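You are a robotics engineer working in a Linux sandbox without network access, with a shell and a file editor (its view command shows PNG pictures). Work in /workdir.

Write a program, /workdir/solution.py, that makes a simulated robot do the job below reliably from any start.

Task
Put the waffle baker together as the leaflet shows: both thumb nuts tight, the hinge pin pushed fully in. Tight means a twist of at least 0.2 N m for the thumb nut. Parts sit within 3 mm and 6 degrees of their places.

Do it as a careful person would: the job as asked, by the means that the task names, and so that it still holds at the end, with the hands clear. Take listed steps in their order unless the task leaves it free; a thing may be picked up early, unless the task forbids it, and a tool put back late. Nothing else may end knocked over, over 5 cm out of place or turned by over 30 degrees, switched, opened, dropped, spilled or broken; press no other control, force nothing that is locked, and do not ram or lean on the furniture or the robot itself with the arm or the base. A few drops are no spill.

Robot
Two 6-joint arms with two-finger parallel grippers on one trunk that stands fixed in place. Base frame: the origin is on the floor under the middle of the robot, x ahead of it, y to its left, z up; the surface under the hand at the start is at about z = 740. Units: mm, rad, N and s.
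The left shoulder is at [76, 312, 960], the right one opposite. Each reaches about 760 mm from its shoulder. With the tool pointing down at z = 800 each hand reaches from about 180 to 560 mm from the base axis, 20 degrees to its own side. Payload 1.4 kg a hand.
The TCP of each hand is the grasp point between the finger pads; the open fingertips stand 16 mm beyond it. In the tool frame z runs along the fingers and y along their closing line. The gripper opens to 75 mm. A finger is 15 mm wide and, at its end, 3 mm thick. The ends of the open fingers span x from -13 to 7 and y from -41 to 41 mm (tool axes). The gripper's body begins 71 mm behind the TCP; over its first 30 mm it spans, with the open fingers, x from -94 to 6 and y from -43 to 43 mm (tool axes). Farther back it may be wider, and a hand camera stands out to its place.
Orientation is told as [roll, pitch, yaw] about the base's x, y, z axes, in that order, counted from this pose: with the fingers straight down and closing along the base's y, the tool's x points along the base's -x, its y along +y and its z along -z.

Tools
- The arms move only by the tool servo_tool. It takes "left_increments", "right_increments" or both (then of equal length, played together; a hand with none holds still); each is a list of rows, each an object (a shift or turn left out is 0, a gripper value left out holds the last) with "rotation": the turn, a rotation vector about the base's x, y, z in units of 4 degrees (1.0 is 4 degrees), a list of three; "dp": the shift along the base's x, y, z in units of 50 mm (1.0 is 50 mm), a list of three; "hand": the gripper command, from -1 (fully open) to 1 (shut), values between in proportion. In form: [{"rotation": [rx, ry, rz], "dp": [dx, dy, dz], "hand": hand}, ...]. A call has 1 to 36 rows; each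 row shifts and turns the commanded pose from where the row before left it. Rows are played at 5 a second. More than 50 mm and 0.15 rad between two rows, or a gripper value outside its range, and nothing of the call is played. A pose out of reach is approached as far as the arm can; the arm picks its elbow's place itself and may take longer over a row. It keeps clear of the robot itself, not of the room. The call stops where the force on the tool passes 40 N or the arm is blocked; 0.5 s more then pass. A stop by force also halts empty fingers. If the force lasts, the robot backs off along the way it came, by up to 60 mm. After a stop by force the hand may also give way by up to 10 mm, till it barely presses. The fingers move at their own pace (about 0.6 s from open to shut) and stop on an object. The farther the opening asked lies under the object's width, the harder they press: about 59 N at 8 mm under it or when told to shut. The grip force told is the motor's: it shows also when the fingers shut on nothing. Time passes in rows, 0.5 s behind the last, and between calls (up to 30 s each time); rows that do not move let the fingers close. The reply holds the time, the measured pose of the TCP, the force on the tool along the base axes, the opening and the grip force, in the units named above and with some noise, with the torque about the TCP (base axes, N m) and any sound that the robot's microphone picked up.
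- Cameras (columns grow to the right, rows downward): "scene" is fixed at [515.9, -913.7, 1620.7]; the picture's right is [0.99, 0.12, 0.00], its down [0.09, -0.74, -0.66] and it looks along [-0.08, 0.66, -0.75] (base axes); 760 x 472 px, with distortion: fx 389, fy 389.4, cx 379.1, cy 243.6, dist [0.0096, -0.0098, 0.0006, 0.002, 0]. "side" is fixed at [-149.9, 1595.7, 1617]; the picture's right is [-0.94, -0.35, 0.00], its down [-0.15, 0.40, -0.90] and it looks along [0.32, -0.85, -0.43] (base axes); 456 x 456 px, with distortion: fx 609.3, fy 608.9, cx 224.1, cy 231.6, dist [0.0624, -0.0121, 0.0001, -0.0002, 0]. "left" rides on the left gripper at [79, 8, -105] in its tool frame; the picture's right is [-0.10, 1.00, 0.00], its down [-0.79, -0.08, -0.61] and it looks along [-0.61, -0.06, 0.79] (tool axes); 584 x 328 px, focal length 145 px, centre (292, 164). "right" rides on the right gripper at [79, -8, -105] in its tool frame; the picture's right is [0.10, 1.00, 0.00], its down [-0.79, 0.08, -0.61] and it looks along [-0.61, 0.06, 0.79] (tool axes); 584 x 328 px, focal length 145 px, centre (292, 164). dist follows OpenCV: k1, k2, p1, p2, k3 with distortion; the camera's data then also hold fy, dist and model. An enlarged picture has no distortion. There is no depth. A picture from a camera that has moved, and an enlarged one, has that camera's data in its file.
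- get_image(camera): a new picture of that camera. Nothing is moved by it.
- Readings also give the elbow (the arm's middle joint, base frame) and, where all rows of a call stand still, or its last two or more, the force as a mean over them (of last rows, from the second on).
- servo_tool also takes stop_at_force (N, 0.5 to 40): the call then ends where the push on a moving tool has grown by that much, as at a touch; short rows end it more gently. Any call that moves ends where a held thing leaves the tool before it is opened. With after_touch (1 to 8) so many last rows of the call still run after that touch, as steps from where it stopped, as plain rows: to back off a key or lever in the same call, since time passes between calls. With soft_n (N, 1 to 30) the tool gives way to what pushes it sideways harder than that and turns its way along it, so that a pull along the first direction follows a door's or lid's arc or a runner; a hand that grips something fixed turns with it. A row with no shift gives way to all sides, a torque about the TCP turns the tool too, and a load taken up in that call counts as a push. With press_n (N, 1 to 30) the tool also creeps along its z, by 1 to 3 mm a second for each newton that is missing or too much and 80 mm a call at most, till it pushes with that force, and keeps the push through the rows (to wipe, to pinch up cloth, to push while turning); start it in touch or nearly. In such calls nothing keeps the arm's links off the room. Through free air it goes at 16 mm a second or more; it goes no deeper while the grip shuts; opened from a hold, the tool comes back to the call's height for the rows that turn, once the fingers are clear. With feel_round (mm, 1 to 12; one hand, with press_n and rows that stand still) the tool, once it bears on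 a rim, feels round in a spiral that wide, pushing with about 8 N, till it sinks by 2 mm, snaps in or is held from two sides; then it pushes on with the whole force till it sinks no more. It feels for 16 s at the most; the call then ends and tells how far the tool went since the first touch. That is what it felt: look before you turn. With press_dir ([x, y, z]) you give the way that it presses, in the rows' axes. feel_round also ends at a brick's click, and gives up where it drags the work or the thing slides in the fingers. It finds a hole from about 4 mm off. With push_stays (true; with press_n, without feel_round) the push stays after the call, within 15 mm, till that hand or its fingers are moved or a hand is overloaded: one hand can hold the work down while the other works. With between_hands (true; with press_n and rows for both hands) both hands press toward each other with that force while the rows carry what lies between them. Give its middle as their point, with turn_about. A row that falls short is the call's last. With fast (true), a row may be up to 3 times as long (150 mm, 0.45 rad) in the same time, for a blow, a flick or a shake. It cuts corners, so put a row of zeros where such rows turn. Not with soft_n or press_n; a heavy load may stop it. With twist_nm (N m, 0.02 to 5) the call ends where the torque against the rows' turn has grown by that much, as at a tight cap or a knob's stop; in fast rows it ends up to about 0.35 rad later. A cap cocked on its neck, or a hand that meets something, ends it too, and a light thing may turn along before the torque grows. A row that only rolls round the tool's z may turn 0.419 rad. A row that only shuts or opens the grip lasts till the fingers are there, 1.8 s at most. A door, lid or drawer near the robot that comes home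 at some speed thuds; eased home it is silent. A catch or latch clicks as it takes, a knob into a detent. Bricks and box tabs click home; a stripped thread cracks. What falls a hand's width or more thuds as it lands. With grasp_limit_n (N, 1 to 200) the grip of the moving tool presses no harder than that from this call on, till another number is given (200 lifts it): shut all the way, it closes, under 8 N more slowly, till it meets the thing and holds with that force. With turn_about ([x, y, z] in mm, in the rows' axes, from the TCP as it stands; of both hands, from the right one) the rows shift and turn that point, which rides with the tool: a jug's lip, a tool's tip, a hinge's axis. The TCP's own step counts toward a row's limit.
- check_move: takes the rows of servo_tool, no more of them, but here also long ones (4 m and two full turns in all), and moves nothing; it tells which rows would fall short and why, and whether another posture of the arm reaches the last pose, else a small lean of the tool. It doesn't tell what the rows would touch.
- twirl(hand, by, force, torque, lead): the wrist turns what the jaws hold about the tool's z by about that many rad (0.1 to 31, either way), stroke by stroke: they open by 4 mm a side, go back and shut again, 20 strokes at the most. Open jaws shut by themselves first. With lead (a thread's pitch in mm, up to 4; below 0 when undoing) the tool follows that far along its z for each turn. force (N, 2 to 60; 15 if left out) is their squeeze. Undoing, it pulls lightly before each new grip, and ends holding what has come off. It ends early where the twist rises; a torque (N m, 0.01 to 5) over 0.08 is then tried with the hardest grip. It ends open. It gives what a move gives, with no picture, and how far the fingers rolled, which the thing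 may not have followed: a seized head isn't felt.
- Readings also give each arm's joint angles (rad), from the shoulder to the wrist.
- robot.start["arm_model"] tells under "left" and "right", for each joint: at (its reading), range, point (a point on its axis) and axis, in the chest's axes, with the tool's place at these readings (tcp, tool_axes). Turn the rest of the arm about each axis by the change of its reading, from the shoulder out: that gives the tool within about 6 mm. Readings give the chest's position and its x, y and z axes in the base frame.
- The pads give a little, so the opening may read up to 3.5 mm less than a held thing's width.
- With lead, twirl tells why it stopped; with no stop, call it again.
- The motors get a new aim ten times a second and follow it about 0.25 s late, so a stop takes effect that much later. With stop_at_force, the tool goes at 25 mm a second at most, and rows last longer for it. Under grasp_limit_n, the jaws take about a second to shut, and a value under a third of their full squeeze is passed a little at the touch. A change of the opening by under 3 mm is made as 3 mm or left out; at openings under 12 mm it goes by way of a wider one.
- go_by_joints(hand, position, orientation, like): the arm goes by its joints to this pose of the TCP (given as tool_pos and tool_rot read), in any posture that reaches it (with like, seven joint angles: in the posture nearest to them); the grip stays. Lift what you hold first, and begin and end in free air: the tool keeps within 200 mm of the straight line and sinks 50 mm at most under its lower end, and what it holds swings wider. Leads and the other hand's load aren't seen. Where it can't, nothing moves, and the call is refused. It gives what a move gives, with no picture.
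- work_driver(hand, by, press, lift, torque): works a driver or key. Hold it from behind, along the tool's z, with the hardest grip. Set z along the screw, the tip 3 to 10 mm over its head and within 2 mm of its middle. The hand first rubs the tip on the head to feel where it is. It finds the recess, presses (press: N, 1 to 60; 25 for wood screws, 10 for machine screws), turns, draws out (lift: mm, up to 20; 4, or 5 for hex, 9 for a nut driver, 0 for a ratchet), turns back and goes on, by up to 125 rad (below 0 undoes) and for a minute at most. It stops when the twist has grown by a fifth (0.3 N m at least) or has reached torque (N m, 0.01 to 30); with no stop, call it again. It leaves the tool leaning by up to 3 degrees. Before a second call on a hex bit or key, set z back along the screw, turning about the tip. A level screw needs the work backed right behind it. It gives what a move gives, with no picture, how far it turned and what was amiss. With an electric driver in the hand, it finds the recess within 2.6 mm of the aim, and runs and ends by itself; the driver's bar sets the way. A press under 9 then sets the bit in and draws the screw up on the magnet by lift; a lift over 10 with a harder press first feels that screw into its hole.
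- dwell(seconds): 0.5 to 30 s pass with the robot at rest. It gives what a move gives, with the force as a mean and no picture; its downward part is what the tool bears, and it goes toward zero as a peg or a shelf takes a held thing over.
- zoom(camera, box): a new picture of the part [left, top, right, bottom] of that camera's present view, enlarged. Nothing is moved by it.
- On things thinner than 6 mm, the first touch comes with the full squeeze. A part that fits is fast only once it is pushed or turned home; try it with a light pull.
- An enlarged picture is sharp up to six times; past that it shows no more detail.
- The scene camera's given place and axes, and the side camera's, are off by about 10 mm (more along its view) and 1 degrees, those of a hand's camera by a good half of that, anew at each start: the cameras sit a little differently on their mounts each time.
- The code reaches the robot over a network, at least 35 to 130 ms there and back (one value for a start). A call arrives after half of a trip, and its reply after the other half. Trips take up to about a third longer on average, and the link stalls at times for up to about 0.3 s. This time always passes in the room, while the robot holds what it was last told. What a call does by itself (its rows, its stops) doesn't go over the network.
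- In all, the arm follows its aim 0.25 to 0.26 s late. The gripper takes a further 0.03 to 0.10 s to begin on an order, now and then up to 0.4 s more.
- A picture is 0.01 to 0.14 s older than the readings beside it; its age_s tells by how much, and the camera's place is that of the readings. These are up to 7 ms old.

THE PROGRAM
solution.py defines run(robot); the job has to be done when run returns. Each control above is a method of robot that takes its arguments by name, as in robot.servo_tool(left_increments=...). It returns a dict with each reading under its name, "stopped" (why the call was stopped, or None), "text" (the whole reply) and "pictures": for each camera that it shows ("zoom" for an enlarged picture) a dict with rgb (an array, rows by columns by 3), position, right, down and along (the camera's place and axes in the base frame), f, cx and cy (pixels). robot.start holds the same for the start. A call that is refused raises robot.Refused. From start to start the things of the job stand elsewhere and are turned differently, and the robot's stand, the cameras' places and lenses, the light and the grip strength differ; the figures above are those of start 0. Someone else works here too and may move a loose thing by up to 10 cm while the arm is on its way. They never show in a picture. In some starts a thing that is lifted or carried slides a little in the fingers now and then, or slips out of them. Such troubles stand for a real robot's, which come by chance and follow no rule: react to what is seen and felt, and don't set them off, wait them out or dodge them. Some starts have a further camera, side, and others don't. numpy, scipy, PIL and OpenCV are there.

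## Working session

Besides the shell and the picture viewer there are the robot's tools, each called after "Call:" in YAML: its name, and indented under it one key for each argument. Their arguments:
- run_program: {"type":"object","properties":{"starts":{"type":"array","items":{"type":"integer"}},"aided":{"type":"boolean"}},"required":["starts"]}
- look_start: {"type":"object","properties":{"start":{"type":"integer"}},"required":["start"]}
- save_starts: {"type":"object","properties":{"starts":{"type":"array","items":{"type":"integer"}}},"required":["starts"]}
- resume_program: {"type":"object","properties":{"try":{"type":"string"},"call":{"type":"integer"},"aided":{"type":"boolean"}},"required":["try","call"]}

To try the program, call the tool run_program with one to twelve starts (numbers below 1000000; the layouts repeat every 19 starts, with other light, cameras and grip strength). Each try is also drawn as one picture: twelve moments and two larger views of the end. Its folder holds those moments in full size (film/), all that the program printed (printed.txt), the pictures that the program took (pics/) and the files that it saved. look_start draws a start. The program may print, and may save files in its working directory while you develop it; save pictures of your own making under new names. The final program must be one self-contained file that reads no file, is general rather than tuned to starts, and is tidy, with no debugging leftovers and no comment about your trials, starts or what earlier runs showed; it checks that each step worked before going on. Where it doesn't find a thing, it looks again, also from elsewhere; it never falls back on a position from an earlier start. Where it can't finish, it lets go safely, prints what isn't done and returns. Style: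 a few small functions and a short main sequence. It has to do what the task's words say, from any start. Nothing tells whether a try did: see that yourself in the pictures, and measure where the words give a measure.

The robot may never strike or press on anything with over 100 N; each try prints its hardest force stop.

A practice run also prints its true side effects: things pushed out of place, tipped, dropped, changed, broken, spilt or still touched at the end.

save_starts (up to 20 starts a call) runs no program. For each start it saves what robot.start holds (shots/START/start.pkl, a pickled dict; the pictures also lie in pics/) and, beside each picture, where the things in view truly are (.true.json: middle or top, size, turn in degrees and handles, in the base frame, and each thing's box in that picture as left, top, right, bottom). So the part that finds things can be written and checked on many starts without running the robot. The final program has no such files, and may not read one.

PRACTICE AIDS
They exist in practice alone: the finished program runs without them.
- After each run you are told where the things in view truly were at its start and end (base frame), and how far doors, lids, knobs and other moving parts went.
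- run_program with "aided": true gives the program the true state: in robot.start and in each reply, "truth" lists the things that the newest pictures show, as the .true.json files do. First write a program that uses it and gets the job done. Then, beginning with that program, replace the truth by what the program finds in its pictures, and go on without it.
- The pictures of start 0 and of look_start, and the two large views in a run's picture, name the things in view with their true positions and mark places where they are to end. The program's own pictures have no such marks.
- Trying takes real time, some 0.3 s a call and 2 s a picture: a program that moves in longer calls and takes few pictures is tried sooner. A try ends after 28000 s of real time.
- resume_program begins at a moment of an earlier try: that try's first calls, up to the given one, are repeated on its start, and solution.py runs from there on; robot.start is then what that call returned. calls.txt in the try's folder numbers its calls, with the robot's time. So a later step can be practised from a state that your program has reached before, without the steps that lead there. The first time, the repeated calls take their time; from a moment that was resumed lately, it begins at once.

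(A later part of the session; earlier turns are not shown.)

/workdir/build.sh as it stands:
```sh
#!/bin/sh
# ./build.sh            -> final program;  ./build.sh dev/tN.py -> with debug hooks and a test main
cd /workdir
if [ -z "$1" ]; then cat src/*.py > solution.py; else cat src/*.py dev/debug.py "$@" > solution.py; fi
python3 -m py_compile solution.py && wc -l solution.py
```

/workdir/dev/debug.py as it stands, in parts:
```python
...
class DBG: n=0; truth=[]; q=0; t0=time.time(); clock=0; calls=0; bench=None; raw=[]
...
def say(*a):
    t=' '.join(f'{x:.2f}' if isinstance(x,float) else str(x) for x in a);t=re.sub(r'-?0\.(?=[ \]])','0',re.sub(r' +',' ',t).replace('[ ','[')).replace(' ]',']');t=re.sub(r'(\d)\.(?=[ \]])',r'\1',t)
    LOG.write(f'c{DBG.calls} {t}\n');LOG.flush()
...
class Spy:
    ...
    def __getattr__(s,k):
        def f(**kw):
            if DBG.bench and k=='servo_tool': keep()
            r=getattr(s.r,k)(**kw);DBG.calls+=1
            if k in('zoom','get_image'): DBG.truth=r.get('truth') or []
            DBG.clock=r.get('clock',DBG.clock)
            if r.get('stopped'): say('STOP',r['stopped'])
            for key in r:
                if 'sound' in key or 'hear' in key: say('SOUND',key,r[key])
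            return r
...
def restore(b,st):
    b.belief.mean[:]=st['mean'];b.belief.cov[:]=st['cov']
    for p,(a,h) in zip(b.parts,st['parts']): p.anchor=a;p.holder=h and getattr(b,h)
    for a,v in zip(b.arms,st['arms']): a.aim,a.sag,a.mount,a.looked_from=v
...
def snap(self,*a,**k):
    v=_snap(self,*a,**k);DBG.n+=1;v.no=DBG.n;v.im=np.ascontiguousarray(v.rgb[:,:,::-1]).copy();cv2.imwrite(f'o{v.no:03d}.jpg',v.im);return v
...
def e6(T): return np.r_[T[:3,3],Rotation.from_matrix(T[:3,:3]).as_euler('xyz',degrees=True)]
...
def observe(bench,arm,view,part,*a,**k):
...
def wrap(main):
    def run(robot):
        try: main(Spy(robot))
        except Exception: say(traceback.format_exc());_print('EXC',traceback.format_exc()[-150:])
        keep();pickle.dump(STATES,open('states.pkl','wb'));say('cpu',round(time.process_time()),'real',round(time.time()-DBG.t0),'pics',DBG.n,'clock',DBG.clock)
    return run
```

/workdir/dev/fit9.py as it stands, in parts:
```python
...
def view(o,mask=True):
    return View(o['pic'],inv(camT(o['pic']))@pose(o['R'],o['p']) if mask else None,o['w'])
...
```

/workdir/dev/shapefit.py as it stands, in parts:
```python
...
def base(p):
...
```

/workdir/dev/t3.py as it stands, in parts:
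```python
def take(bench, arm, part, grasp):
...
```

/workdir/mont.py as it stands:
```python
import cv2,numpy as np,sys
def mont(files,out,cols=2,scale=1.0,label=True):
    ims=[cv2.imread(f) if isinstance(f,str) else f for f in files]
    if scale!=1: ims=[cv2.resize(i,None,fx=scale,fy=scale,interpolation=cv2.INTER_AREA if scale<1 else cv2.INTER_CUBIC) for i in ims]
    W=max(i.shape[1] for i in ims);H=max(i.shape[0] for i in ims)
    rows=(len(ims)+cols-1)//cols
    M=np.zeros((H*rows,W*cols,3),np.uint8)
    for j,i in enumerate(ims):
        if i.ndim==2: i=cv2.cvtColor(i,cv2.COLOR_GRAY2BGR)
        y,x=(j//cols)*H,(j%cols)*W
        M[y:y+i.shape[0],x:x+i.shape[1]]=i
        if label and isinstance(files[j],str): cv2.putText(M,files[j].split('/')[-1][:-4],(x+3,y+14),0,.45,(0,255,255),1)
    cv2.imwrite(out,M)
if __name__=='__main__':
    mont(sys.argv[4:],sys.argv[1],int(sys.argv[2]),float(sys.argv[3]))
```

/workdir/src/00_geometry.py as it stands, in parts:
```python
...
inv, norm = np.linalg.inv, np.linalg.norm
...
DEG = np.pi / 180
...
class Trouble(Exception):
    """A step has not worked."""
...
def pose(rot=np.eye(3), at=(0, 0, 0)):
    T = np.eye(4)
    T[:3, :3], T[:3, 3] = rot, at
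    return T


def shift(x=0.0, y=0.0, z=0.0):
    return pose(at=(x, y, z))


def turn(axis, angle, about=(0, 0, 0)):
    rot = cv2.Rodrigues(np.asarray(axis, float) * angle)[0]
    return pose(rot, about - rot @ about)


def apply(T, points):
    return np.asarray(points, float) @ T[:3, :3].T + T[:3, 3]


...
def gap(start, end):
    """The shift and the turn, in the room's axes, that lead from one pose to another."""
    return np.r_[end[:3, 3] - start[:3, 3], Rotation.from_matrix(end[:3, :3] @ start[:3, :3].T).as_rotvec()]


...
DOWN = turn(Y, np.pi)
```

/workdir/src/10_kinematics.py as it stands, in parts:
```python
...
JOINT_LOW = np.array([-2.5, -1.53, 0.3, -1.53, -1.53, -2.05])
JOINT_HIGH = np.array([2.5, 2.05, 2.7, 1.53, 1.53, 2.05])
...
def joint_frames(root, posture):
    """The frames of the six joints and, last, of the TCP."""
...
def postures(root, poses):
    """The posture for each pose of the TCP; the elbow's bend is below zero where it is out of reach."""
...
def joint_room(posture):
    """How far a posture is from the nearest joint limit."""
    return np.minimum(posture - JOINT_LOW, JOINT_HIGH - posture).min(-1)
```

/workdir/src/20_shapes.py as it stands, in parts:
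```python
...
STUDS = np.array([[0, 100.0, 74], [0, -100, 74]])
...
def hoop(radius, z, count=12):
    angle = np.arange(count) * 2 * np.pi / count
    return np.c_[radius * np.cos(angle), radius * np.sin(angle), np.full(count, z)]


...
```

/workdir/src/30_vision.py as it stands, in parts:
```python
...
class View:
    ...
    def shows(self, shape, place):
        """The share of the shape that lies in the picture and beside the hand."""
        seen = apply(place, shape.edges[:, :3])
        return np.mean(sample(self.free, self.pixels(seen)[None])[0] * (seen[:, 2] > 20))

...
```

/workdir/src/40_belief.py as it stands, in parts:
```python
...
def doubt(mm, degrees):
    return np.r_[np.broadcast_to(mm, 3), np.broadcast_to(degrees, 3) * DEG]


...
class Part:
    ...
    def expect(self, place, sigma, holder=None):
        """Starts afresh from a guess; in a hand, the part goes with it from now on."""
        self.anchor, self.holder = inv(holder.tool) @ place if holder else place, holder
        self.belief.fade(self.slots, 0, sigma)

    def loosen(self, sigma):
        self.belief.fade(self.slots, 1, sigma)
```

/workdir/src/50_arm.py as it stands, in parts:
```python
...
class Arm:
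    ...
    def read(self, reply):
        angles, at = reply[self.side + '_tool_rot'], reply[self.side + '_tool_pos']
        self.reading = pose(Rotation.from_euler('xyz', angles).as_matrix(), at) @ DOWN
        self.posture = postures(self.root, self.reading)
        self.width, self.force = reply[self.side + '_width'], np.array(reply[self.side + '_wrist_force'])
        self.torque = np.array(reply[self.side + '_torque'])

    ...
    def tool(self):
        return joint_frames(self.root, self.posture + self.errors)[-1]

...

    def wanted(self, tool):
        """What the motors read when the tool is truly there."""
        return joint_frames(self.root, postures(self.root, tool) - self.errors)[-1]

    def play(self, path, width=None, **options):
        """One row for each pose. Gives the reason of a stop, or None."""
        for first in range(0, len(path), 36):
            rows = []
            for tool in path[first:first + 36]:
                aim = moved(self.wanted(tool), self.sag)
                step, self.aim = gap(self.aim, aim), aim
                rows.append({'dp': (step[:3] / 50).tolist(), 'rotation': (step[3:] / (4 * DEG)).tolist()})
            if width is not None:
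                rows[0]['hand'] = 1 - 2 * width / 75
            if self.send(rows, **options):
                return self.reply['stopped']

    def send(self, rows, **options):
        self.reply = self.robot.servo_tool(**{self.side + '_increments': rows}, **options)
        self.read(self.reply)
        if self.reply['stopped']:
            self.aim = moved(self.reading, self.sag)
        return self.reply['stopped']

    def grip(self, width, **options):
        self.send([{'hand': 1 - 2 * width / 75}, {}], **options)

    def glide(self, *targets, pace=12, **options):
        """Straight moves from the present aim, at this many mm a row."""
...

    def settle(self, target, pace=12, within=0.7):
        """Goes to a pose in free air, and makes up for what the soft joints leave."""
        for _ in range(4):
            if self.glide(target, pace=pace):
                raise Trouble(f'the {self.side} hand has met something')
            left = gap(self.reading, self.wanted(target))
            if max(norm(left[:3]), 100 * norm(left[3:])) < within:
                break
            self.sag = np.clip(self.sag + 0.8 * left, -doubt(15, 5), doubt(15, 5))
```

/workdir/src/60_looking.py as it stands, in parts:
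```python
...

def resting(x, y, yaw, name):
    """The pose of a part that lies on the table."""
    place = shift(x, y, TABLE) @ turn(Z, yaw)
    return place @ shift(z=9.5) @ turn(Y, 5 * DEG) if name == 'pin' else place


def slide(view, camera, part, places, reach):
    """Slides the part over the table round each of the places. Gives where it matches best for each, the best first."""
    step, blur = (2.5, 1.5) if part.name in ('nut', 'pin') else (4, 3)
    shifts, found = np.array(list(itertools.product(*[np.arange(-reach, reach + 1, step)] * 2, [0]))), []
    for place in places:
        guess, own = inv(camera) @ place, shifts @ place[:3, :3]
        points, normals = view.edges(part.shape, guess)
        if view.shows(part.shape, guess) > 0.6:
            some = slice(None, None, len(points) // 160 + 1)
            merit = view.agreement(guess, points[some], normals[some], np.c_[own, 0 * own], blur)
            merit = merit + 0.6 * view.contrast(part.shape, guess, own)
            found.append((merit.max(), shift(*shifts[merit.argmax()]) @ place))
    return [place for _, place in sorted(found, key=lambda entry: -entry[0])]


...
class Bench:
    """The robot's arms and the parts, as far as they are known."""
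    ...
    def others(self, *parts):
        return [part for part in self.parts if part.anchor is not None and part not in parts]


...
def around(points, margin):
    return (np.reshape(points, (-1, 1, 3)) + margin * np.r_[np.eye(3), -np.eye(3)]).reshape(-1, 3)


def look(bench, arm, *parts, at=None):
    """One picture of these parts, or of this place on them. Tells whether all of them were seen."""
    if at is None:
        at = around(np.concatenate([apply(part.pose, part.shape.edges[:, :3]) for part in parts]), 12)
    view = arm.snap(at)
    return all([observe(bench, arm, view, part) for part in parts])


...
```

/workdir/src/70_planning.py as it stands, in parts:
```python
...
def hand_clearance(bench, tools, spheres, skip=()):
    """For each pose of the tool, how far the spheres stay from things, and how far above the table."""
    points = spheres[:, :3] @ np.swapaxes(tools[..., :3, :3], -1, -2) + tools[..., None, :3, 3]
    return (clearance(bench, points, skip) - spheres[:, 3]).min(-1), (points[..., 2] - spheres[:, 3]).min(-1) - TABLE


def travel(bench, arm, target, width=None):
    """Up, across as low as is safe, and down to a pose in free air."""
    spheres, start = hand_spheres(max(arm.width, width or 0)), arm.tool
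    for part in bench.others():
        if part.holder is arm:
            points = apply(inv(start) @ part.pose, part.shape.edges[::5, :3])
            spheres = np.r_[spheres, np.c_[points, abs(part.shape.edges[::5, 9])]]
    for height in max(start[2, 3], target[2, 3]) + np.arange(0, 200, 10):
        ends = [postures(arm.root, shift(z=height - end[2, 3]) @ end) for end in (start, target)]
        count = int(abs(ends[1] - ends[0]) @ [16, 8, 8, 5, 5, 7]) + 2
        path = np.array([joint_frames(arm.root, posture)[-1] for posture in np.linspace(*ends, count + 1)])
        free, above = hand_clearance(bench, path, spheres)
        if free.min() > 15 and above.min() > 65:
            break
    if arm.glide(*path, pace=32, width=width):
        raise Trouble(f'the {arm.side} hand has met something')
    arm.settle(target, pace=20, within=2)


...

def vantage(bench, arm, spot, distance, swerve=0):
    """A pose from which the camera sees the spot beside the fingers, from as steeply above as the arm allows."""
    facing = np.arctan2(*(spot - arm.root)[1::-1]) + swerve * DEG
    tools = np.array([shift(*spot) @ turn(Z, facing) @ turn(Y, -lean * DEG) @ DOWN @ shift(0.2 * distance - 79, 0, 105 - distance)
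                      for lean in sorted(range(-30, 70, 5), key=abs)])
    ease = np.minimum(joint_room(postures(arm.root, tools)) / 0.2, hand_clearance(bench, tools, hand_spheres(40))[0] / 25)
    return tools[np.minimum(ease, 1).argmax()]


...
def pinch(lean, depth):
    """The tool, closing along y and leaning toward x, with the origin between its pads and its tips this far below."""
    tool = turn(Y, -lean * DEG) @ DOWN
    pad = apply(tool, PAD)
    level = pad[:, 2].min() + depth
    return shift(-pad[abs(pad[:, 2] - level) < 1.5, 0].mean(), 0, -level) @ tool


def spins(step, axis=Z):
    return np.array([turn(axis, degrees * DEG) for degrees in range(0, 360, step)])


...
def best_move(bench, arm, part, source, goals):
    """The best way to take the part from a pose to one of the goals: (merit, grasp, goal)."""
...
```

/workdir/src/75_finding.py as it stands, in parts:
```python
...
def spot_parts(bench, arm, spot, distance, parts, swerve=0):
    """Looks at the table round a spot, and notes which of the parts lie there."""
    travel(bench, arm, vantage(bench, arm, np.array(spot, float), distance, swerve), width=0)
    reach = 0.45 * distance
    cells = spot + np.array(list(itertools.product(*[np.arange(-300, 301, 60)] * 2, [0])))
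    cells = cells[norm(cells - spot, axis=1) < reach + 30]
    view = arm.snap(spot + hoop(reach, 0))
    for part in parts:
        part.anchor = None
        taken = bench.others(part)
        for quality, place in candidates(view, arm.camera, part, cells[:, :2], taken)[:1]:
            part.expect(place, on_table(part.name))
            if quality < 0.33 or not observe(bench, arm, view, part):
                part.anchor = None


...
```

```bash
cd /workdir && cat runs/011_start5/log.txt
```

```text
c1 send 7 aim-read [0.8 -0.5 0 -0.2 0 0.2] post [26.9 6.9 76.6 82.6 0.2 -4.2] ["left joints allow a turn about the tool's z of: [2.094, -2.269]"]
c2 send 1 aim-read [0.8 -0.5 0 -0.2 0 0.2] post [26.9 6.9 76.6 82.6 0.2 -4.2] ["left joints allow a turn about the tool's z of: [2.094, -2.269]"]
c2 clock: 2.8
left_tool_pos: [289.2, 420.5, 1010.0]
left_tool_rot: [0.003, -0.002, 0.396]
left_wrist_force: [-0.7, -1.1, -0.8]
left_mean force: [-1.62, -1.18, -1.22]
left_torque: [0.01, 0.0, 0.0]
left_width: 75.0
left_grasp_force: 0.0
left_joint angles: [-0.469, 0.12, 0.0, 1.578, 1.442, 1.573, -0.073]
left_elbow: [105.9, 323.0, 1222.0]
right_tool_pos: [288.1, -169.4, 994.3]
right_tool_rot: [0.004, -0.002, 0.0]
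right_wrist_force: [-0.2, -0.7, 0.6]
right_mean force: [-0.12, 0.1, -0.05]
right_torque: [0.03, -0.01, 0.01]
right_width: 75.0
right_grasp_force: 0.0
right_joint angles: [0.445, 0.112, 0.0, 1.651, 1.377, 1.567, 0.445]
right_elbow: [103.9, -279.0, 1221.9]
left joints allow a turn about the tool's z of: [2.094, -2.269]
chest position: [-0.1, 0.0, 959.8]
chest axes: [[1.0, 0.0, 0.0], [0.0, 1.0, 0.0], [0.0, 0.0, 1.0]]
c2 to [400.2 104.6 1039.8 0 -25 -29.9] [-29.9 14.5 61.6 65.2 0 0]
c3 send 23 aim-read [110.4 -315.5 7.3 -1.8 -25.4 -51.4] post [26.8 7.6 70.6 87.7 0.2 -4.2] ['left hand out of reach, approached as far as the arm can: row 1 (row 1: joint 4 at its end (1 is at the shoulder); short by 6.0 mm and 0.0 rad)', "left joints allow a turn about the tool's z of: [2.094, -2.269]"]
c4 send 1 aim-read [110.4 -315.5 7.3 -1.8 -25.4 -51.4] post [26.8 7.6 70.6 87.7 0.2 -4.2] ["left joints allow a turn about the tool's z of: [2.094, -2.269]"]
c5 send 2 aim-read [112.1 -315.9 7.4 0.2 -26.8 -51.1] post [24.4 5.8 70.8 85.7 -3.2 -6.4] ["left joints allow a turn about the tool's z of: [1.92, -2.269]"]
c6 send 1 aim-read [110.9 -316.8 6.3 0.6 -26.3 -51.1] post [24.4 6 70 86 -3.2 -6.6] ["left joints allow a turn about the tool's z of: [1.92, -2.269]"]
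c7 send 1 aim-read [111.4 -316 7 0.4 -25.9 -51.2] post [24 5.5 70.8 85.4 -2.6 -6.3] ["left joints allow a turn about the tool's z of: [1.92, -2.269]"]
c7 to [386.1 260.7 992.3 0 -10 20.9] [-5.7 12.8 72.8 71.7 4.5 26.3]
c8 send 27 aim-read [109.8 -197.8 7.6 3.4 -11.3 -7.7] post [31.8 8.9 67.4 87.6 -1.9 -7.7] ['left hand out of reach, approached as far as the arm can: row 2 (row 2: joint 4 at its end (1 is at the shoulder); short by 21.0 mm and 0.07 rad)', "left joints allow a turn about the tool's z of: [1.92, -2.269]"]
c9 send 3 aim-read [110.1 -198.7 7.6 3.5 -11.6 -7.7] post [31.9 7.7 79.5 77 -2 -7.9] ["left joints allow a turn about the tool's z of: [1.92, -2.269]"]
c10 send 1 aim-read [110.6 -199.4 7.7 3.8 -11.2 -7.9] post [30.5 6.1 81.1 75.2 0.9 -6.9] ["left joints allow a turn about the tool's z of: [1.92, -2.269]"]
c11 send 1 aim-read [110.2 -199.3 7.9 3.5 -11.3 -8.2] post [29.9 5.7 81.5 74.7 2.1 -6.2] ["left joints allow a turn about the tool's z of: [1.92, -2.269]"]
c12 send 1 aim-read [110.4 -199.2 8.3 3.5 -11.3 -8.2] post [29.9 5.6 81.6 74.6 2.1 -6.2] ["left joints allow a turn about the tool's z of: [1.92, -2.269]"]
c12 to [377 583.9 865 0 0 65] [44 48 49.2 69.1 0 21]
c13 send 36 aim-read [177.4 -84.9 1.6 -0.5 -10.3 25.9] post [60.7 31.8 45.4 87.4 4.9 -29.8] ['left hand out of reach, approached as far as the arm can: row 11 (row 11: joint 4 at its end (1 is at the shoulder); short by 9.0 mm and 0.017 rad)', "left joints allow a turn about the tool's z of: [1.571, -0.175]"]
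c14 send 2 aim-read [176.6 -83.5 2.4 0 -10.1 26] post [61.4 33.8 44 87.5 4.7 -27.9] ["left joints allow a turn about the tool's z of: [1.571, 0.0]"]
c15 send 7 aim-read [177.7 -84.5 1.4 0 -10.2 26.1] post [61.3 35.9 68.6 60.8 4.7 -27.9] ["left joints allow a turn about the tool's z of: [1.571, -2.618]"]
c16 send 3 aim-read [177.8 -85.4 1.3 1.7 -9.2 26.3] post [62.8 39.7 63.8 64.3 3.6 -19.2] ["left joints allow a turn about the tool's z of: [1.745, -2.443]"]
c17 send 1 aim-read [178.2 -85.3 2.8 1.9 -9.1 26.4] post [62.8 39.5 64.7 63.4 3.5 -19.5] ["left joints allow a turn about the tool's z of: [1.745, -2.443]"]
c18 send 1 aim-read [178.7 -84.2 3.4 2.1 -9.2 26.4] post [62.8 39.2 65.1 63.3 3.5 -19.5] ["left joints allow a turn about the tool's z of: [1.745, -2.443]"]
c18 cpu 0 real 15 pics 0 clock 20.40
```

```bash
cd /workdir && python3 - <<'EOF'
s=open('src/70_planning.py').read()
a=s.index("    for height in max(start");b=s.index("def vantage")
s=s[:a]+'''    for height in min(start[2, 3], target[2, 3]) + np.arange(0, 260, 10):
        ends = [arm.posture_for(shift(z=max(height - end[2, 3], 0)) @ end) for end in (start, target)]
        free, above = hand_clearance(bench, arm.sweep(*ends, fineness=2), spheres)
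        if free.min() > 15 and above.min() > 65:
            break
    stops = [arm.posture_for(start), *ends, arm.posture_for(target)]
    if arm.glide(*np.concatenate([arm.sweep(a, b)[1:] for a, b in zip(stops, stops[1:])]), pace=34, width=width):
        raise Trouble(f'the {arm.side} hand has met something')
    arm.settle(target, within=2)


def park(bench, arm):
    travel(bench, arm, shift(300, 430 * arm.sign, 1000) @ turn(Z, 0.5 * arm.sign) @ turn(Y, -0.2) @ DOWN)


'''+s[b:]
open('src/70_planning.py','w').write(s)
s=open('src/50_arm.py').read()
a=s.index("    def wanted(");b=s.index("    def play(")
s=s[:a]+'''    def posture_for(self, tool):
        """What the joints read when the tool is truly there, or as near as they allow."""
        return np.clip(postures(self.root, tool) - self.errors, JOINT_LOW + 0.02, JOINT_HIGH - 0.02)

    def wanted(self, tool):
        return joint_frames(self.root, self.posture_for(tool))[-1]

    def sweep(self, start, end, fineness=1):
        """The poses of the tool on the way from one posture to another."""
        count = int(np.ceil(fineness * norm((end - start) * [16, 9, 9, 7, 7, 8])))
        return np.array([joint_frames(self.root, posture + self.errors)[-1] for posture in np.linspace(start, end, count + 1)])

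'''+s[b:]
a=s.index("            if self.send(rows");b=s.index("    def grip(")
s=s[:a]+'''            if self.send(rows, **options):
                return True
        return False

    def send(self, rows, **options):
        self.reply = self.robot.servo_tool(**{self.side + '_increments': rows}, **options)
        self.read(self.reply)
        cut_short = bool(self.reply['stopped']) or 'short by' in self.reply['text']
        if cut_short:
            self.aim = self.reading
        return cut_short

'''+s[b:]
s=s.replace('"""One row for each pose. Gives the reason of a stop, or None."""','"""One row for each pose. Like all moves, it tells whether it was cut short."""')
a=s.index("    def settle(")
s=s[:a]+'''    def settle(self, target, within=0.8):
        """Goes to a pose in free air, and makes up for what the soft joints leave."""
        for attempt in range(4):
            left = gap(self.reading, self.wanted(target))
            if max(norm(left[:3]), 100 * norm(left[3:])) < within:
                break
            if attempt:
                self.sag = np.clip(self.sag + 0.8 * left, -doubt(15, 5), doubt(15, 5))
            if self.glide(target):
                raise Trouble(f'the {self.side} hand has met something')
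'''
open('src/50_arm.py','w').write(s)
s=open('src/75_finding.py').read()
s=s.replace('''    for part in parts:
        part.anchor = None
''','''    for part in bench.others(*parts):
        if not part.holder and part.name not in SMALL and view.shows(part.shape, inv(arm.camera) @ part.pose) > 0.4:
            observe(bench, arm, view, part)
    for part in parts:
        part.anchor = None
''').replace("view = arm.snap(spot + hoop(reach, 0))","view = arm.snap(spot + hoop(0.8 * reach, 0))")
open('src/75_finding.py','w').write(s)
s=open('src/60_looking.py').read()
s=s.replace("in ('nut', 'pin')","in SMALL").replace("def resting(","SMALL = ('nut', 'pin')\n\n\ndef resting(")
open('src/60_looking.py','w').write(s)
s=open('dev/debug.py').read()
s=s.replace("if r.get('stopped'): say('STOP',r['stopped'])","if r.get('stopped'): say('STOP',r['stopped'][:150])\n            if 'short by' in r['text']: say('SHORT',[l for l in r['text'].split('\\n') if 'short by' in l])")
open('dev/debug.py','w').write(s)
EOF
./build.sh dev/t3.py
```

```text
1001 solution.py
```

Call:
run_program:
  starts: [5]
  aided: true

```text
start 5: the program ran to its end; ended at 150 s after 118 calls; force stops 0; side effects: none; picture: runs/012_start5/film.png
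truly, at the start (base frame, mm): waffle baker base middle [507.0, -148.0, 784.0], turned -97.0 degrees; drip ring middle [532.0, 79.0, 750.0], turned -99.0 degrees; waffle grid middle [363.0, -572.0, 749.0], turned -169.0 degrees; waffle baker lid middle [478.0, -359.0, 770.0], turned -97.0 degrees; hinge pin middle [601.0, 252.0, 747.0], turned -92.0 degrees; thumb nut middle [320.0, 114.0, 749.0], turned 23.0 degrees; thumb nut middle [347.0, 181.0, 749.0], turned 8.0 degrees; small parts board middle [504.0, 290.0, 748.0], turned -96.0 degrees
truly, at the end (base frame, mm): waffle baker base middle [507.0, -148.0, 784.0], turned -97.0 degrees; drip ring middle [522.0, -150.0, 772.0], turned -113.0 degrees; waffle grid middle [523.0, -149.0, 799.0], turned -96.0 degrees; waffle baker lid middle [478.0, -359.0, 770.0], turned -97.0 degrees; hinge pin middle [601.0, 252.0, 747.0], turned -92.0 degrees; thumb nut middle [320.0, 114.0, 749.0], turned 23.0 degrees; thumb nut middle [347.0, 181.0, 749.0], turned 8.0 degrees; small parts board middle [504.0, 290.0, 748.0], turned -96.0 degrees
```

```bash
cd /workdir && tail -n +5 runs/012_start5/log.txt | cut -c1-140
```

```text
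c12 o5 r base q0.55 n373 inn [0.6 0.4 2.7 0.3 -0.6 0] at [520.4 -156.9 740 0 0 -11.4] err [-2.3 -5.7 0.5] tilt 0
c14 o6 r base q0.52 n406 inn [7.6 6.3 -7.3 -1 1.1 0] at [526.8 -158.3 739.9 0 0 -9.3] err [4.1 -7.7 0.4] tilt 0
c16 o7 r base q0.57 n250 inn [6.2 -2.4 1.1 0 -0.5 -0.3] at [525.9 -157.6 739.9 0 0 -8.1] err [3.1 -7.4 0.4] tilt 0
c16 o7 r lid q0.54 n222 inn [1 2.2 0.1 0 0 0.1] at [-36.9 -213.6 0.2 0 0 -0.7] err [-3.3 -7.9 0.5] tilt 0
c18 o8 r lid q0.53 n224 inn [1.3 1.9 0.4 0 0.1 -0.2] at [-37.3 -214.2 0.2 0 0.1 -0.3] err [-3.1 -8.5 0.5] tilt 0
c20 o9 r lid q0.53 n198 inn [1.9 -2 -0.3 -0.1 -0.1 -0.2] at [-37.7 -214.6 0.3 0 0.1 -0.3] err [-3.4 -9 0.5] tilt 0
c20 o9 r grid q0.66 n319 inn [-1.3 -0.5 -0.1 0 -0.1 0] at [-111.2 -440.5 0.4 0.1 0 107.6] err [-8.2 -7.2 0] tilt 0
c22 o10 r lid q0.59 n87 inn [-1.6 -0.5 -1.9 0 0.3 0] at [-38.2 -214.3 0.3 0 0.1 -0.3] err [-4.1 -8.8 0.5] tilt 0
c22 o10 r grid q0.60 n502 inn [2 2.2 -0.2 0 0.1 0] at [-111.1 -439.7 0.5 -0.1 0 -72.2] err [-7.9 -7 0] tilt 0
c25 o11 l base q0.59 n142 inn [2.9 -6.3 9.4 -1.7 -0.4 0.9] at [523.2 -155.7 739.9 0 -0.1 -7.3] err [0.3 -5.7 0.3] tilt 0
c25 o11 l ring q0.50 n318 inn [2.3 -1.5 0.3 0 -0.2 -0.1] at [-18.4 229.7 0.2 0 0 7.2] err [1.4 -3.8 0] tilt 0
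c25 o11 l pin q0.32 n41 inn [5.5 6.5 0.4 0 -4.3 0] at [46 114.9 9.6 0 0.6 -179] err [-45.5 -294.9 2.1] tilt 5
c27 o12 l ring q0.52 n320 inn [1.2 -1 -0.8 -0.2 -0.1 -0.1] at [-19.2 230.9 0.1 -0.1 0 7.1] err [0 -0.8 0] tilt 0
c35 o14 l ring q0.48 n273 inn [-0.1 1.8 -0.1 0.1 -0.1 0] at [-19.5 231.2 0.1 -0.1 0 7] err [-0.8 0 0] tilt 0
c35 o14 l nut q0.61 n57 inn [0.3 -1.7 -1.5 -0.2 0.1 0] at [-215.1 311.7 -1.2 -0.2 0.1 7.6] err [-0.1 1.9 -1] tilt 0
c35 o14 l pin q0.43 n89 inn [0 -13.2 -5.1 -0.1 1.1 0.1] at [35.5 382.4 4.4 0.1 6.1 92.9] err [3.6 -0.9 -5.6] tilt 5
c37 o15 l nut q0.64 n56 inn [-0.8 -0.1 0.8 -0.2 0 -0.1] at [-236.3 240.1 1 -0.2 0 4] err [-4.3 0.4 1.2] tilt 0
c39 o16 l pin q0.55 n86 inn [0.3 -1 -1.4 0 2.9 -2.1] at [32.6 386.2 8.2 -0.2 8 93.6] err [0.5 3.3 -2.6] tilt 5
c45 o19 l nut q0.45 n59 inn [-1.5 1.8 4.1 -0.1 -0.2 0] at [-220.9 311.3 3.4 -0.1 -0.1 6.7] err [-7.7 2.3 3.7] tilt 0
c49 o20 l nut q0.60 n52 inn [-0.5 -1 0.2 0 -0.2 0.1] at [-217.5 309.8 0.4 0 0 5.1] err [-4.5 0.5 0.6] tilt 0
c49 [-0.2 0.3 -0.5 1.6 1.1 -0.3] [-5.5 0.4 8.6 0 0 0]
c49 [-1.1 -0.5 0.1 0.9 3 4.8] [1.7 -1.7 0.3 0 0 0]
c49 plan 0.81 [-27 81.3 22.8 0 -40 15]
c51 o21 l ring q0.52 n311 inn [0.3 -0.7 0.8 -0.1 0.1 0] at [-19.5 231 0.1 0 0.1 6.8] err [-2 0.5 0] tilt 0
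c55 o22 l ring q0.54 n305 inn [0.4 0.3 0.4 0 0 0] at [-19.3 231.1 0.1 0 0.1 6.8] err [-1.8 0.6 0] tilt 0
c57 down [-0.4 -0.5 -0.8 -0.1 0 0.2] [0.8 0.3 1.5] [0.5 -0.3 0.5 0 0 0]
c58 down [-0.4 -0.5 -0.9 -0.1 0 0.2] [0.2 -0.4 1.2]
c59 width 1.70 [-0.4 1.1 1] 55.50
c60 lifted [3.2 -1.8 2.6 -0.5 -1 0.2] [3.7 -2.2 -4.7] 1.70
c61 o23 l ring* q0.53 n270 inn [1.9 1.5 -1.9 0.7 0.4 0.1] at [-21.6 234.1 25.4 1.1 1.3 6.7] err [-0.5 1.7 1.3] tilt 2
c61 in hand [-1.6 -0.8 2.1 -0.5 -0.3 -0.2]
c68 h 60 [-1.6 1.7 -1.8] 1.50 [-0.2 0.5 -0.3 0.3 -0.1 0]
c69 o24 l ring* q0.12 n270 inn [-0.2 -0.2 -0.2 -0.9 -0.7 0] at [0.4 -0.6 83.1 -0.4 0 0] err [-3.9 0.2 3.9] tilt 19
c69 o24 l base q0.32 n133 inn [0.4 2 2.6 -0.2 -0.1 0.2] at [521.4 -151.1 739.9 0 -0.1 -6.7] err [-1.6 -1.2 0.3] tilt 0
c73 h 34 [-1 0 6] 1.70 [-1.4 1.7 -1.4 0.4 0.3 0.1]
c74 o25 l ring* q0.13 n267 inn [0.6 0.4 -0.1 1.1 -1.4 -0.1] at [1.7 -1.9 58.5 -0.4 -0.3 0] err [-3.2 -0.1 -4.7] tilt 15
c74 o25 l base q0.34 n157 inn [-0.5 1 -2.2 0 0.4 0.1] at [521.3 -151.1 739.8 0 0 -6.7] err [-1.6 -1.2 0.3] tilt 0
c75 h 20 [-1.3 0.2 10.2] 2.70 [-4 1.5 -6.7 0.6 1 -0.6]
c76 o26 l ring* q0.13 n273 inn [0.5 -0.7 1.7 -1.9 -3.7 -0.1] at [5.4 -1 50.1 -0.7 -1.1 0.6] err [-0.6 -1.6 -12.1] tilt 14
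c76 o26 l base q0.19 n158 inn [-0.4 0 -0.7 0 0.1 0] at [521.3 -151.1 739.8 0 0 -6.7] err [-1.6 -1.2 0.3] tilt 0
c77 h 8 [-6.7 5.4 16.7] 4.20 [-5.1 0.7 -10.9 0.2 1.7 -0.6]
c78 o27 l ring* q0.05 n245 inn [1.4 0.3 2.2 -3.5 0 0] at [6.9 0 41.8 -0.1 -1.6 0.7] err [1.9 -1.9 -23.4] tilt 17
c78 o27 l base q0.21 n163 inn [-1 0 -1.9 0 0.1 0] at [521.3 -151.1 739.8 0 0 -6.7] err [-1.6 -1.2 0.3] tilt 0
c79 h 1 [-9.7 5.8 19] 5.50 [-6.5 1.1 -12.5 -0.2 2 -0.2]
c80 o28 l ring* q0.05 n167 inn [-0.3 0.3 -0.2 2.3 4.1 0] at [7.7 0.3 36 0.3 -1.9 0.3] err [2.7 -3.8 -32.2] tilt 21
c80 o28 l base q0.17 n196 inn [-0.9 -0.1 -1.7 -0.1 0.1 0.1] at [521.3 -151.1 739.8 0 0 -6.7] err [-1.6 -1.2 0.3] tilt 0
c83 o29 l base q0.36 n308 inn [-1.6 -1.8 3 -0.2 0 -0.2] at [521.1 -150.9 739.9 0 0 -6.7] err [-1.8 -1 0.4] tilt 0
c83 o29 l ring q0.41 n202 inn [-4.1 -2 1 -1 0.8 -0.1] at [-0.8 0 22 -0.2 0.3 0] err [0 0.3 -0.2] tilt 0
c86 plan 1.00 [0 -12.8 26.5 0 -10 90]
c88 o30 r grid q0.54 n397 inn [-0.1 -0.7 0.7 -0.2 -0.2 -0.1] at [-112.9 -440.2 0.4 -0.1 0 -72.4] err [-2.9 -2.1 0] tilt 0
c91 o31 r grid q0.53 n365 inn [-0.5 0.6 0.1 0 0 0] at [-112.7 -439.8 0.4 -0.1 -0.1 -72.4] err [-2.5 -1.8 0] tilt 0
c93 down [0.3 -0.3 -4.1 0.1 0.1 0] [1.4 0.2 10.4] [0 -0.2 -0.9 0 0 0]
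c94 down [0.4 -0.3 -4.1 0.1 0.1 0] [1.1 -0.4 9.5]
c95 width 3.20 [-0.4 -0.1 9.3] 55.00
c96 lifted [2.4 -1.5 3.9 -0.3 -0.3 0.1] [-0.9 -0.2 -4.9] 3.20
c97 o32 r grid* q0.54 n314 inn [-0.4 -0.3 -0.8 -0.6 0 0] at [-116.3 -438.5 25.5 -1.2 0.2 -72.5] err [-2.8 -3 1] tilt 1
c97 in hand [0 -0.3 4.9 0.7 0 0]
c101 h 45 [9.8 2.4 -4.3] 3.20 [-0.3 0.2 -0.5 0.2 0.3 -0.1]
c102 o33 r grid* q0.50 n310 inn [0 0 0 0 0 0] at [0.2 -0.5 95 -0.2 -0.3 0.1] err [-2.1 3.7 2.9] tilt 0
c102 o33 r base q0.56 n158 inn [-2.3 3 2.1 0 0 0] at [522.3 -150.1 739.9 0 0 -6.5] err [-0.6 -0.3 0.4] tilt 0
c103 h 27 [2.9 1.2 -2.9] 3.20 [0.3 -0.2 -0.1 0.1 0 -0.3]
c104 o34 r grid* q0.50 n312 inn [0 0 0 0 0 0.1] at [-0.2 0.3 77.1 -0.1 -0.1 0.3] err [-0.9 0.1 0] tilt 0
c104 o34 r base q0.54 n174 inn [-0.3 0.8 -0.4 0 0 0] at [522.2 -150.2 739.9 0 0 -6.5] err [-0.7 -0.4 0.4] tilt 0
c105 h 26 [2.3 0.9 -3.5] 3.20 [0.5 -0.3 -0.3 0 0.2 -0.3]
c106 o35 r grid* q0.50 n313 inn [0 0.1 -0.1 0.1 0 0] at [-0.1 0.5 76.3 0 -0.2 0.4] err [-1 -0.7 0.2] tilt 0
c106 o35 r base q0.57 n174 inn [0 -0.2 -0.1 0 0 0] at [522.2 -150.2 739.9 0 0 -6.5] err [-0.7 -0.4 0.4] tilt 0
c107 h 20 [-1.1 -0.7 -3.1] 3.20 [0.2 -0.4 -1.4 -0.1 0.3 -0.4]
c108 o36 r grid* q0.51 n312 inn [0.1 0 0 0 0 0] at [0.1 0.5 71.7 0.1 -0.4 0.4] err [-0.7 -0.7 0.6] tilt 0
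c108 o36 r base q0.55 n178 inn [0.1 -0.1 0 0 0 0] at [522.2 -150.2 739.9 0 0 -6.5] err [-0.7 -0.4 0.4] tilt 0
c109 h 10 [-6.8 -2.2 -4.3] 3.20 [0.9 -0.6 -1.2 -0.1 0.3 -0.4]
c110 o37 r grid* q0.49 n313 inn [0 0 0 -0.1 0 0] at [-0.9 0.9 61.6 0 -0.3 0.3] err [-1.7 -0.3 0.5] tilt 0
c110 o37 r base q0.55 n190 inn [-0.4 0.3 0.1 0 0 0] at [522.1 -150.2 739.9 0 0 -6.5] err [-0.8 -0.4 0.4] tilt 0
c111 h 1 [-3.4 -0.8 -2.6] 3.20 [1.1 -0.7 -1.4 -0.1 0.3 -0.3]
c112 o38 r grid* q0.49 n314 inn [0 0 0 0.1 0 0] at [-0.7 0.9 52.7 0.1 -0.2 0.4] err [-1.5 -0.3 -0.3] tilt 0
c112 o38 r base q0.54 n206 inn [0 0.3 0 0 0 0] at [522.2 -150.2 739.9 0 0 -6.5] err [-0.8 -0.4 0.4] tilt 0
c115 o39 r base q0.54 n229 inn [-0.3 0 0.3 0 0 0] at [522.2 -150.2 739.9 0 0 -6.5] err [-0.8 -0.4 0.4] tilt 0
c115 o39 r grid q0.49 n409 inn [-0.5 -0.4 -3.2 0 0.5 0] at [-0.4 0.6 50 0.1 -0.1 0.3] err [-1.2 -0.6 0] tilt 0
c118 cpu 19 real 116 pics 39 clock 149.90
```

```bash
cd /workdir && python3 mont.py v/a.png 3 .7 runs/012_start5/o0{22,23,24,31,32,35}.jpg
```

```text
(no output)
```

View /workdir/v/a.png

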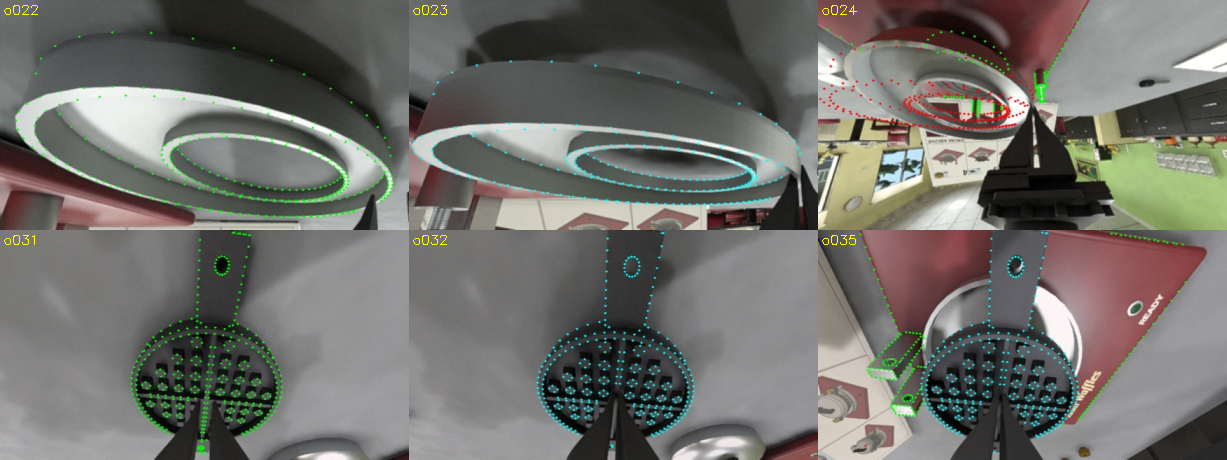

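```bash
cd /workdir && cat > dev/mkstate.py <<'EOF'
import pickle,sys,base64,zlib
S=pickle.load(open(f'/workdir/runs/{sys.argv[1]}/states.pkl','rb'));c=int(sys.argv[2])
open('/workdir/dev/state.py','w').write(f"""
import base64,zlib
def resumed(robot):
    robot.start=dict(robot.start,pictures={{k:robot.get_image(camera=k)['pictures'][k] for k in('left','right')}})
    robot.start.update({{k:v for k,v in robot.dwell(seconds=.5).items() if k!='pictures'}})
    DBG.calls={c}+3
    b=Bench(robot);restore(b,pickle.loads(zlib.decompress(base64.b64decode({base64.b64encode(zlib.compress(pickle.dumps(S[c])))!r}))));return b
""")
EOF
python3 dev/mkstate.py 012_start5 118
sed -n '1,/^def main/p' dev/t3.py | head -n -1 > dev/t5.py; cat >> dev/t5.py <<'EOF'
def main(robot):
    b=resumed(robot);arm=b.right
    for lean in(-15,0,20,40):
        at=lambda h: b.base.pose@shift(-120,-80,22+h)@turn(Z,.4)@pinch(lean,0)
        travel(b,arm,at(25),10);look(b,arm,b.base,b.grid);arm.settle(at(6));look(b,arm,b.base,b.grid);o=[]
        for h in(4,2,0,-2,-4):
            arm.glide(at(h));o.append(np.r_[h,gap(at(0),arm.tool)[2],arm.force[2]])
        look(b,arm,b.base,b.grid)
        say('TOUCH',lean,*o,gap(at(0),arm.tool)*[1,1,1,57,57,57]);arm.glide(at(30))
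    park(b,arm)
    arm=b.left;part=b.nuts[0]
    m,grasp,goal=best_move(b,arm,part,part.pose,b.base.pose@shift(*STUDS[0])@spins(15));say('plan',m,e6(grasp@DOWN));goal=inv(b.base.pose)@goal
    take(b,arm,part,grasp)
    aim=lambda h,a=0: b.base.pose@goal@shift(z=h)@turn(Z,a*DEG)@inv(part.pose)@arm.tool
    travel(b,arm,aim(15));look(b,arm,b.base,b.grid)
    for h in(8,3,3):
        arm.settle(aim(h));part.loosen(doubt(.3,1));look(b,arm,part,b.base,b.grid,at=around(apply(b.base.pose,STUDS[0]),28))
    for h in(-1,-4):
        arm.glide(aim(h),pace=2);say('h',h,arm.force,arm.width,gap(arm.tool,aim(h))*[1,1,1,57,57,57]);look(b,arm,part,at=around(apply(b.base.pose,STUDS[0]),28))
    hold=inv(part.pose)@arm.tool
    at=lambda h,a: b.base.pose@goal@shift(z=h)@turn(Z,a*DEG)@hold
    say('room',[(a,round(float(joint_room(postures(arm.root,at(0,a)))),2)) for a in range(-120,121,20)])
    level=lambda: (inv(b.base.pose@goal)@arm.tool@inv(hold))[2,3]
    arc=lambda h,a0,a1: [at(h,a) for a in np.linspace(a0,a1,int(abs(a1-a0)/7)+2)[1:]]
    a0=0
    for k in range(8):
        arm.glide(*arc(level()-2,a0,-45),pace=35);say('stroke',k,level(),arm.force,arm.torque*100,arm.width)
        h=level();part.expect(arm.tool@inv(hold),doubt(1.5,3));arm.glide(at(h,-45));arm.grip(38)
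        look(b,arm,part,at=around(apply(b.base.pose,STUDS[0]),28));say([t for t in DBG.truth if 'nut' in t['name']])
        arm.glide(*arc(h,-45,45),pace=35);arm.grip(0);a0=45
    arm.grip(38)
run=wrap(main)
EOF
./build.sh dev/state.py dev/t5.py
```

```text
1021 solution.py
```

Call:
resume_program:
  try: "012_start5"
  call: 118
  aided: true

```text
start 5: the program ran to its end; ended at 237 s after 99 calls; force stops 0; side effects: wb nut0 is still touched; picture: runs/013_start5/film.png
truly, at the start (base frame, mm): waffle baker base middle [507.0, -148.0, 784.0], turned -97.0 degrees; drip ring middle [532.0, 79.0, 750.0], turned -99.0 degrees; waffle grid middle [363.0, -572.0, 749.0], turned -169.0 degrees; waffle baker lid middle [478.0, -359.0, 770.0], turned -97.0 degrees; hinge pin middle [601.0, 252.0, 747.0], turned -92.0 degrees; thumb nut middle [320.0, 114.0, 749.0], turned 23.0 degrees; thumb nut middle [347.0, 181.0, 749.0], turned 8.0 degrees; small parts board middle [504.0, 290.0, 748.0], turned -96.0 degrees
truly, at the end (base frame, mm): waffle baker base middle [507.0, -148.0, 784.0], turned -97.0 degrees; drip ring middle [522.0, -150.0, 772.0], turned -113.0 degrees; waffle grid middle [523.0, -149.0, 799.0], turned -97.0 degrees; waffle baker lid middle [478.0, -359.0, 770.0], turned -97.0 degrees; hinge pin middle [601.0, 252.0, 747.0], turned -92.0 degrees; thumb nut middle [538.0, -54.0, 824.0], turned 34.0 degrees; thumb nut middle [347.0, 181.0, 749.0], turned 8.0 degrees; waffle baker leaflet middle [789.0, -173.0, 873.0], turned -101.0 degrees; small parts board middle [504.0, 290.0, 748.0], turned -96.0 degrees
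EXC ^
Refused: row 6 steps farther than a row can; nothing moved
```

```bash
cd /workdir && d=$(ls -td runs/*/ | head -1); echo $d; grep -v -E " r (base|grid) " $d/log.txt | cut -c1-250
```

```text
runs/013_start5/
c136 TOUCH -15 [4 5.2 8.4] [2 4.7 10.3] [0 4.2 14.7] [-2 4 16.7] [-4 3.7 19.3] [-0.9 -0.2 4.6 0.3 0.2 0]
c152 TOUCH 0 [4 3.9 1] [2 2.7 0.9] [0 0.5 2.1] [-2 0 6.8] [-4 -0.4 10.4] [-0.7 -0.8 0.9 -0.2 0.2 0]
c164 TOUCH 20 [4 3.8 0.2] [2 2.2 1] [0 0.7 9.5] [-2 0.4 9.9] [-4 -0.2 15.5] [2.1 -0.3 1.1 0 -0.2 -0.2]
c178 TOUCH 40 [4 4.7 -0.8] [2 3 1] [0 0.4 1.7] [-2 -0.2 3.4] [-4 -0.5 11.1] [3.4 0.1 0.3 0.1 -0.8 -0.1]
c182 plan 0.93 [-2.6 4.5 21.1 0 -35 -60]
c184 o13 l nut q0.59 n61 inn [1.2 -1.1 0.6 0.1 -0.1 0] at [-234 238.7 0.4 -0.1 0 3.8] err [-3.6 -0.2 1.2] tilt 0
c189 o14 l nut q0.57 n63 inn [0.2 0 -0.1 -0.1 0 0] at [-234 238.8 0.3 -0.2 -0.1 3.8] err [-3.6 -0.1 1.1] tilt 0
c191 down [0.3 0.9 -0.9 0.1 0.2 0] [0.6 0 2.6] [0 -0.4 0.9 0 0 0]
c192 down [0.3 0.9 -1 0.1 0.2 0] [0 0.8 1.6]
c193 width 24.90 [0.5 -0.2 -0.1] 54.80
c194 lifted [1.4 -0.6 0.8 -0.1 -0.2 0.1] [1.3 -0.6 -4] 24.90
c195 o15 l nut* q0.54 n40 inn [-0.5 -0.3 -0.9 -0.3 -0.2 -0.1] at [-235.8 238.9 29.2 -0.4 0 3.7] err [-3.4 -0.8 1] tilt 0
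c195 in hand [0.2 0.3 0.7 0.3 0.2 0.1]
c197 o16 l base q0.45 n152 inn [-2.5 -4.2 0.6 -0.1 0.3 -0.5] at [521.6 -150.5 740 0.1 0 -6.6] err [-1.3 -0.7 0.5] tilt 0
c197 o16 l grid q0.42 n406 inn [-0.2 0 -0.1 0 -0.1 0] at [-0.3 0.3 50.3 0 0.2 0.3] err [-1.7 -1.1 0.3] tilt 0
c202 o17 l nut* q0.46 n33 inn [0 -0.1 0 0 0 0] at [-0.5 99.5 81.3 0.1 0.1 14.8] err [-2.4 1.4 3] tilt 1
c202 o17 l base q0.35 n33 inn [1.2 -0.1 1.2 -0.1 -0.2 0] at [521.6 -150.4 740 0.1 0 -6.6] err [-1.3 -0.6 0.5] tilt 0
c202 o17 l grid q0.42 n143 inn [-0.1 0.1 0.1 0 0 0] at [-0.3 0.3 50.3 0 0.2 0.3] err [-1.6 -1.2 0.3] tilt 0
c207 o18 l nut* q0.48 n38 inn [0.1 0 0 0.2 0 0.1] at [1.4 99.3 78.8 0.2 0.1 15.2] err [-2.6 2.9 0.4] tilt 1
c207 o18 l base q0.38 n33 inn [0.1 1.2 -1.1 0.1 0.1 0.1] at [521.6 -150.4 740 0.1 0 -6.6] err [-1.3 -0.6 0.5] tilt 0
c207 o18 l grid q0.42 n152 inn [0 0 0 0 0 0] at [-0.3 0.3 50.3 0 0.2 0.3] err [-1.7 -1.2 0.3] tilt 0
c212 o19 l nut* q0.48 n40 inn [-0.1 0 0 0 0 0.1] at [0 99.2 76.7 -0.2 -0.2 14.9] err [-3 1.1 2.3] tilt 1
c212 o19 l base q0.49 n27 inn [0.2 -1.1 1.2 -0.2 -0.1 -0.1] at [521.6 -150.4 740 0.1 0 -6.6] err [-1.3 -0.7 0.5] tilt 0
c212 o19 l grid q0.38 n149 inn [0 0 -0.1 0 0 0] at [-0.3 0.3 50.3 0 0.2 0.3] err [-1.6 -1.2 0.3] tilt 0
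c213 h -1 [6.8 -4.7 0.6] 24.90 [-1.4 0.8 -1.8 0.3 0.6 0.1]
c214 o20 l nut* q0.45 n40 inn [0 0 0 0 0 0] at [1.5 98.7 75.2 -0.4 -0.4 15] err [-3.5 1.3 1.8] tilt 0
c215 h -4 [5.9 -3.2 2] 24.90 [-1.7 1 -4.5 0.4 0.8 0]
c216 o21 l nut* q0.48 n40 inn [0 0 0 0 0 0] at [2.1 98.7 74.8 -0.6 -0.6 15] err [-3.1 1.3 0.4] tilt 0
c216 room [(-120, -1.57), (-100, -1.32), (-80, -1.0), (-60, -0.66), (-40, -0.36), (-20, 0.28), (0, 0.48), (20, 0.52), (40, 0.42), (60, 0.11), (80, -0.48), (100, -0.81), (120, -1.15)]
c216 Traceback (most recent call last):
 File "solution.py", line 966, in run
 try: main(Spy(robot))
 ~~~~^^^^^^^^^^^^
 File "solution.py", line 1016, in main
 arm.glide(*arc(level()-2,a0,-45),pace=35);say('stroke',k,level(),arm.force,arm.torque*100,arm.width)
 ~~~~~~~~~^^^^^^^^^^^^^^^^^^^^^^^^^^^^^^^^
 File "solution.py", line 625, in glide
 return self.play(path, **options)
 ~~~~~~~~~^^^^^^^^^^^^^^^^^
 File "solution.py", line 602, in play
 if self.send(rows, **options):
 ~~~~~~~~~^^^^^^^^^^^^^^^^^
 File "solution.py", line 607, in send
 self.reply = self.robot.servo_tool(**{self.side + '_increments': rows}, **options)
 ~~~~~~~~~~~~~~~~~~~~~^^^^^^^^^^^^^^^^^^^^^^^^^^^^^^^^^^^^^^^^^^^^^^^^
 File "solution.py", line 924, in f
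 r=getattr(s.r,k)(**kw);DBG.calls+=1
 ~~~~~~~~~~~~^^
Refused: row 6 steps farther than a row can; nothing moved

c216 cpu 4 real 123 pics 21 clock 236.50
```

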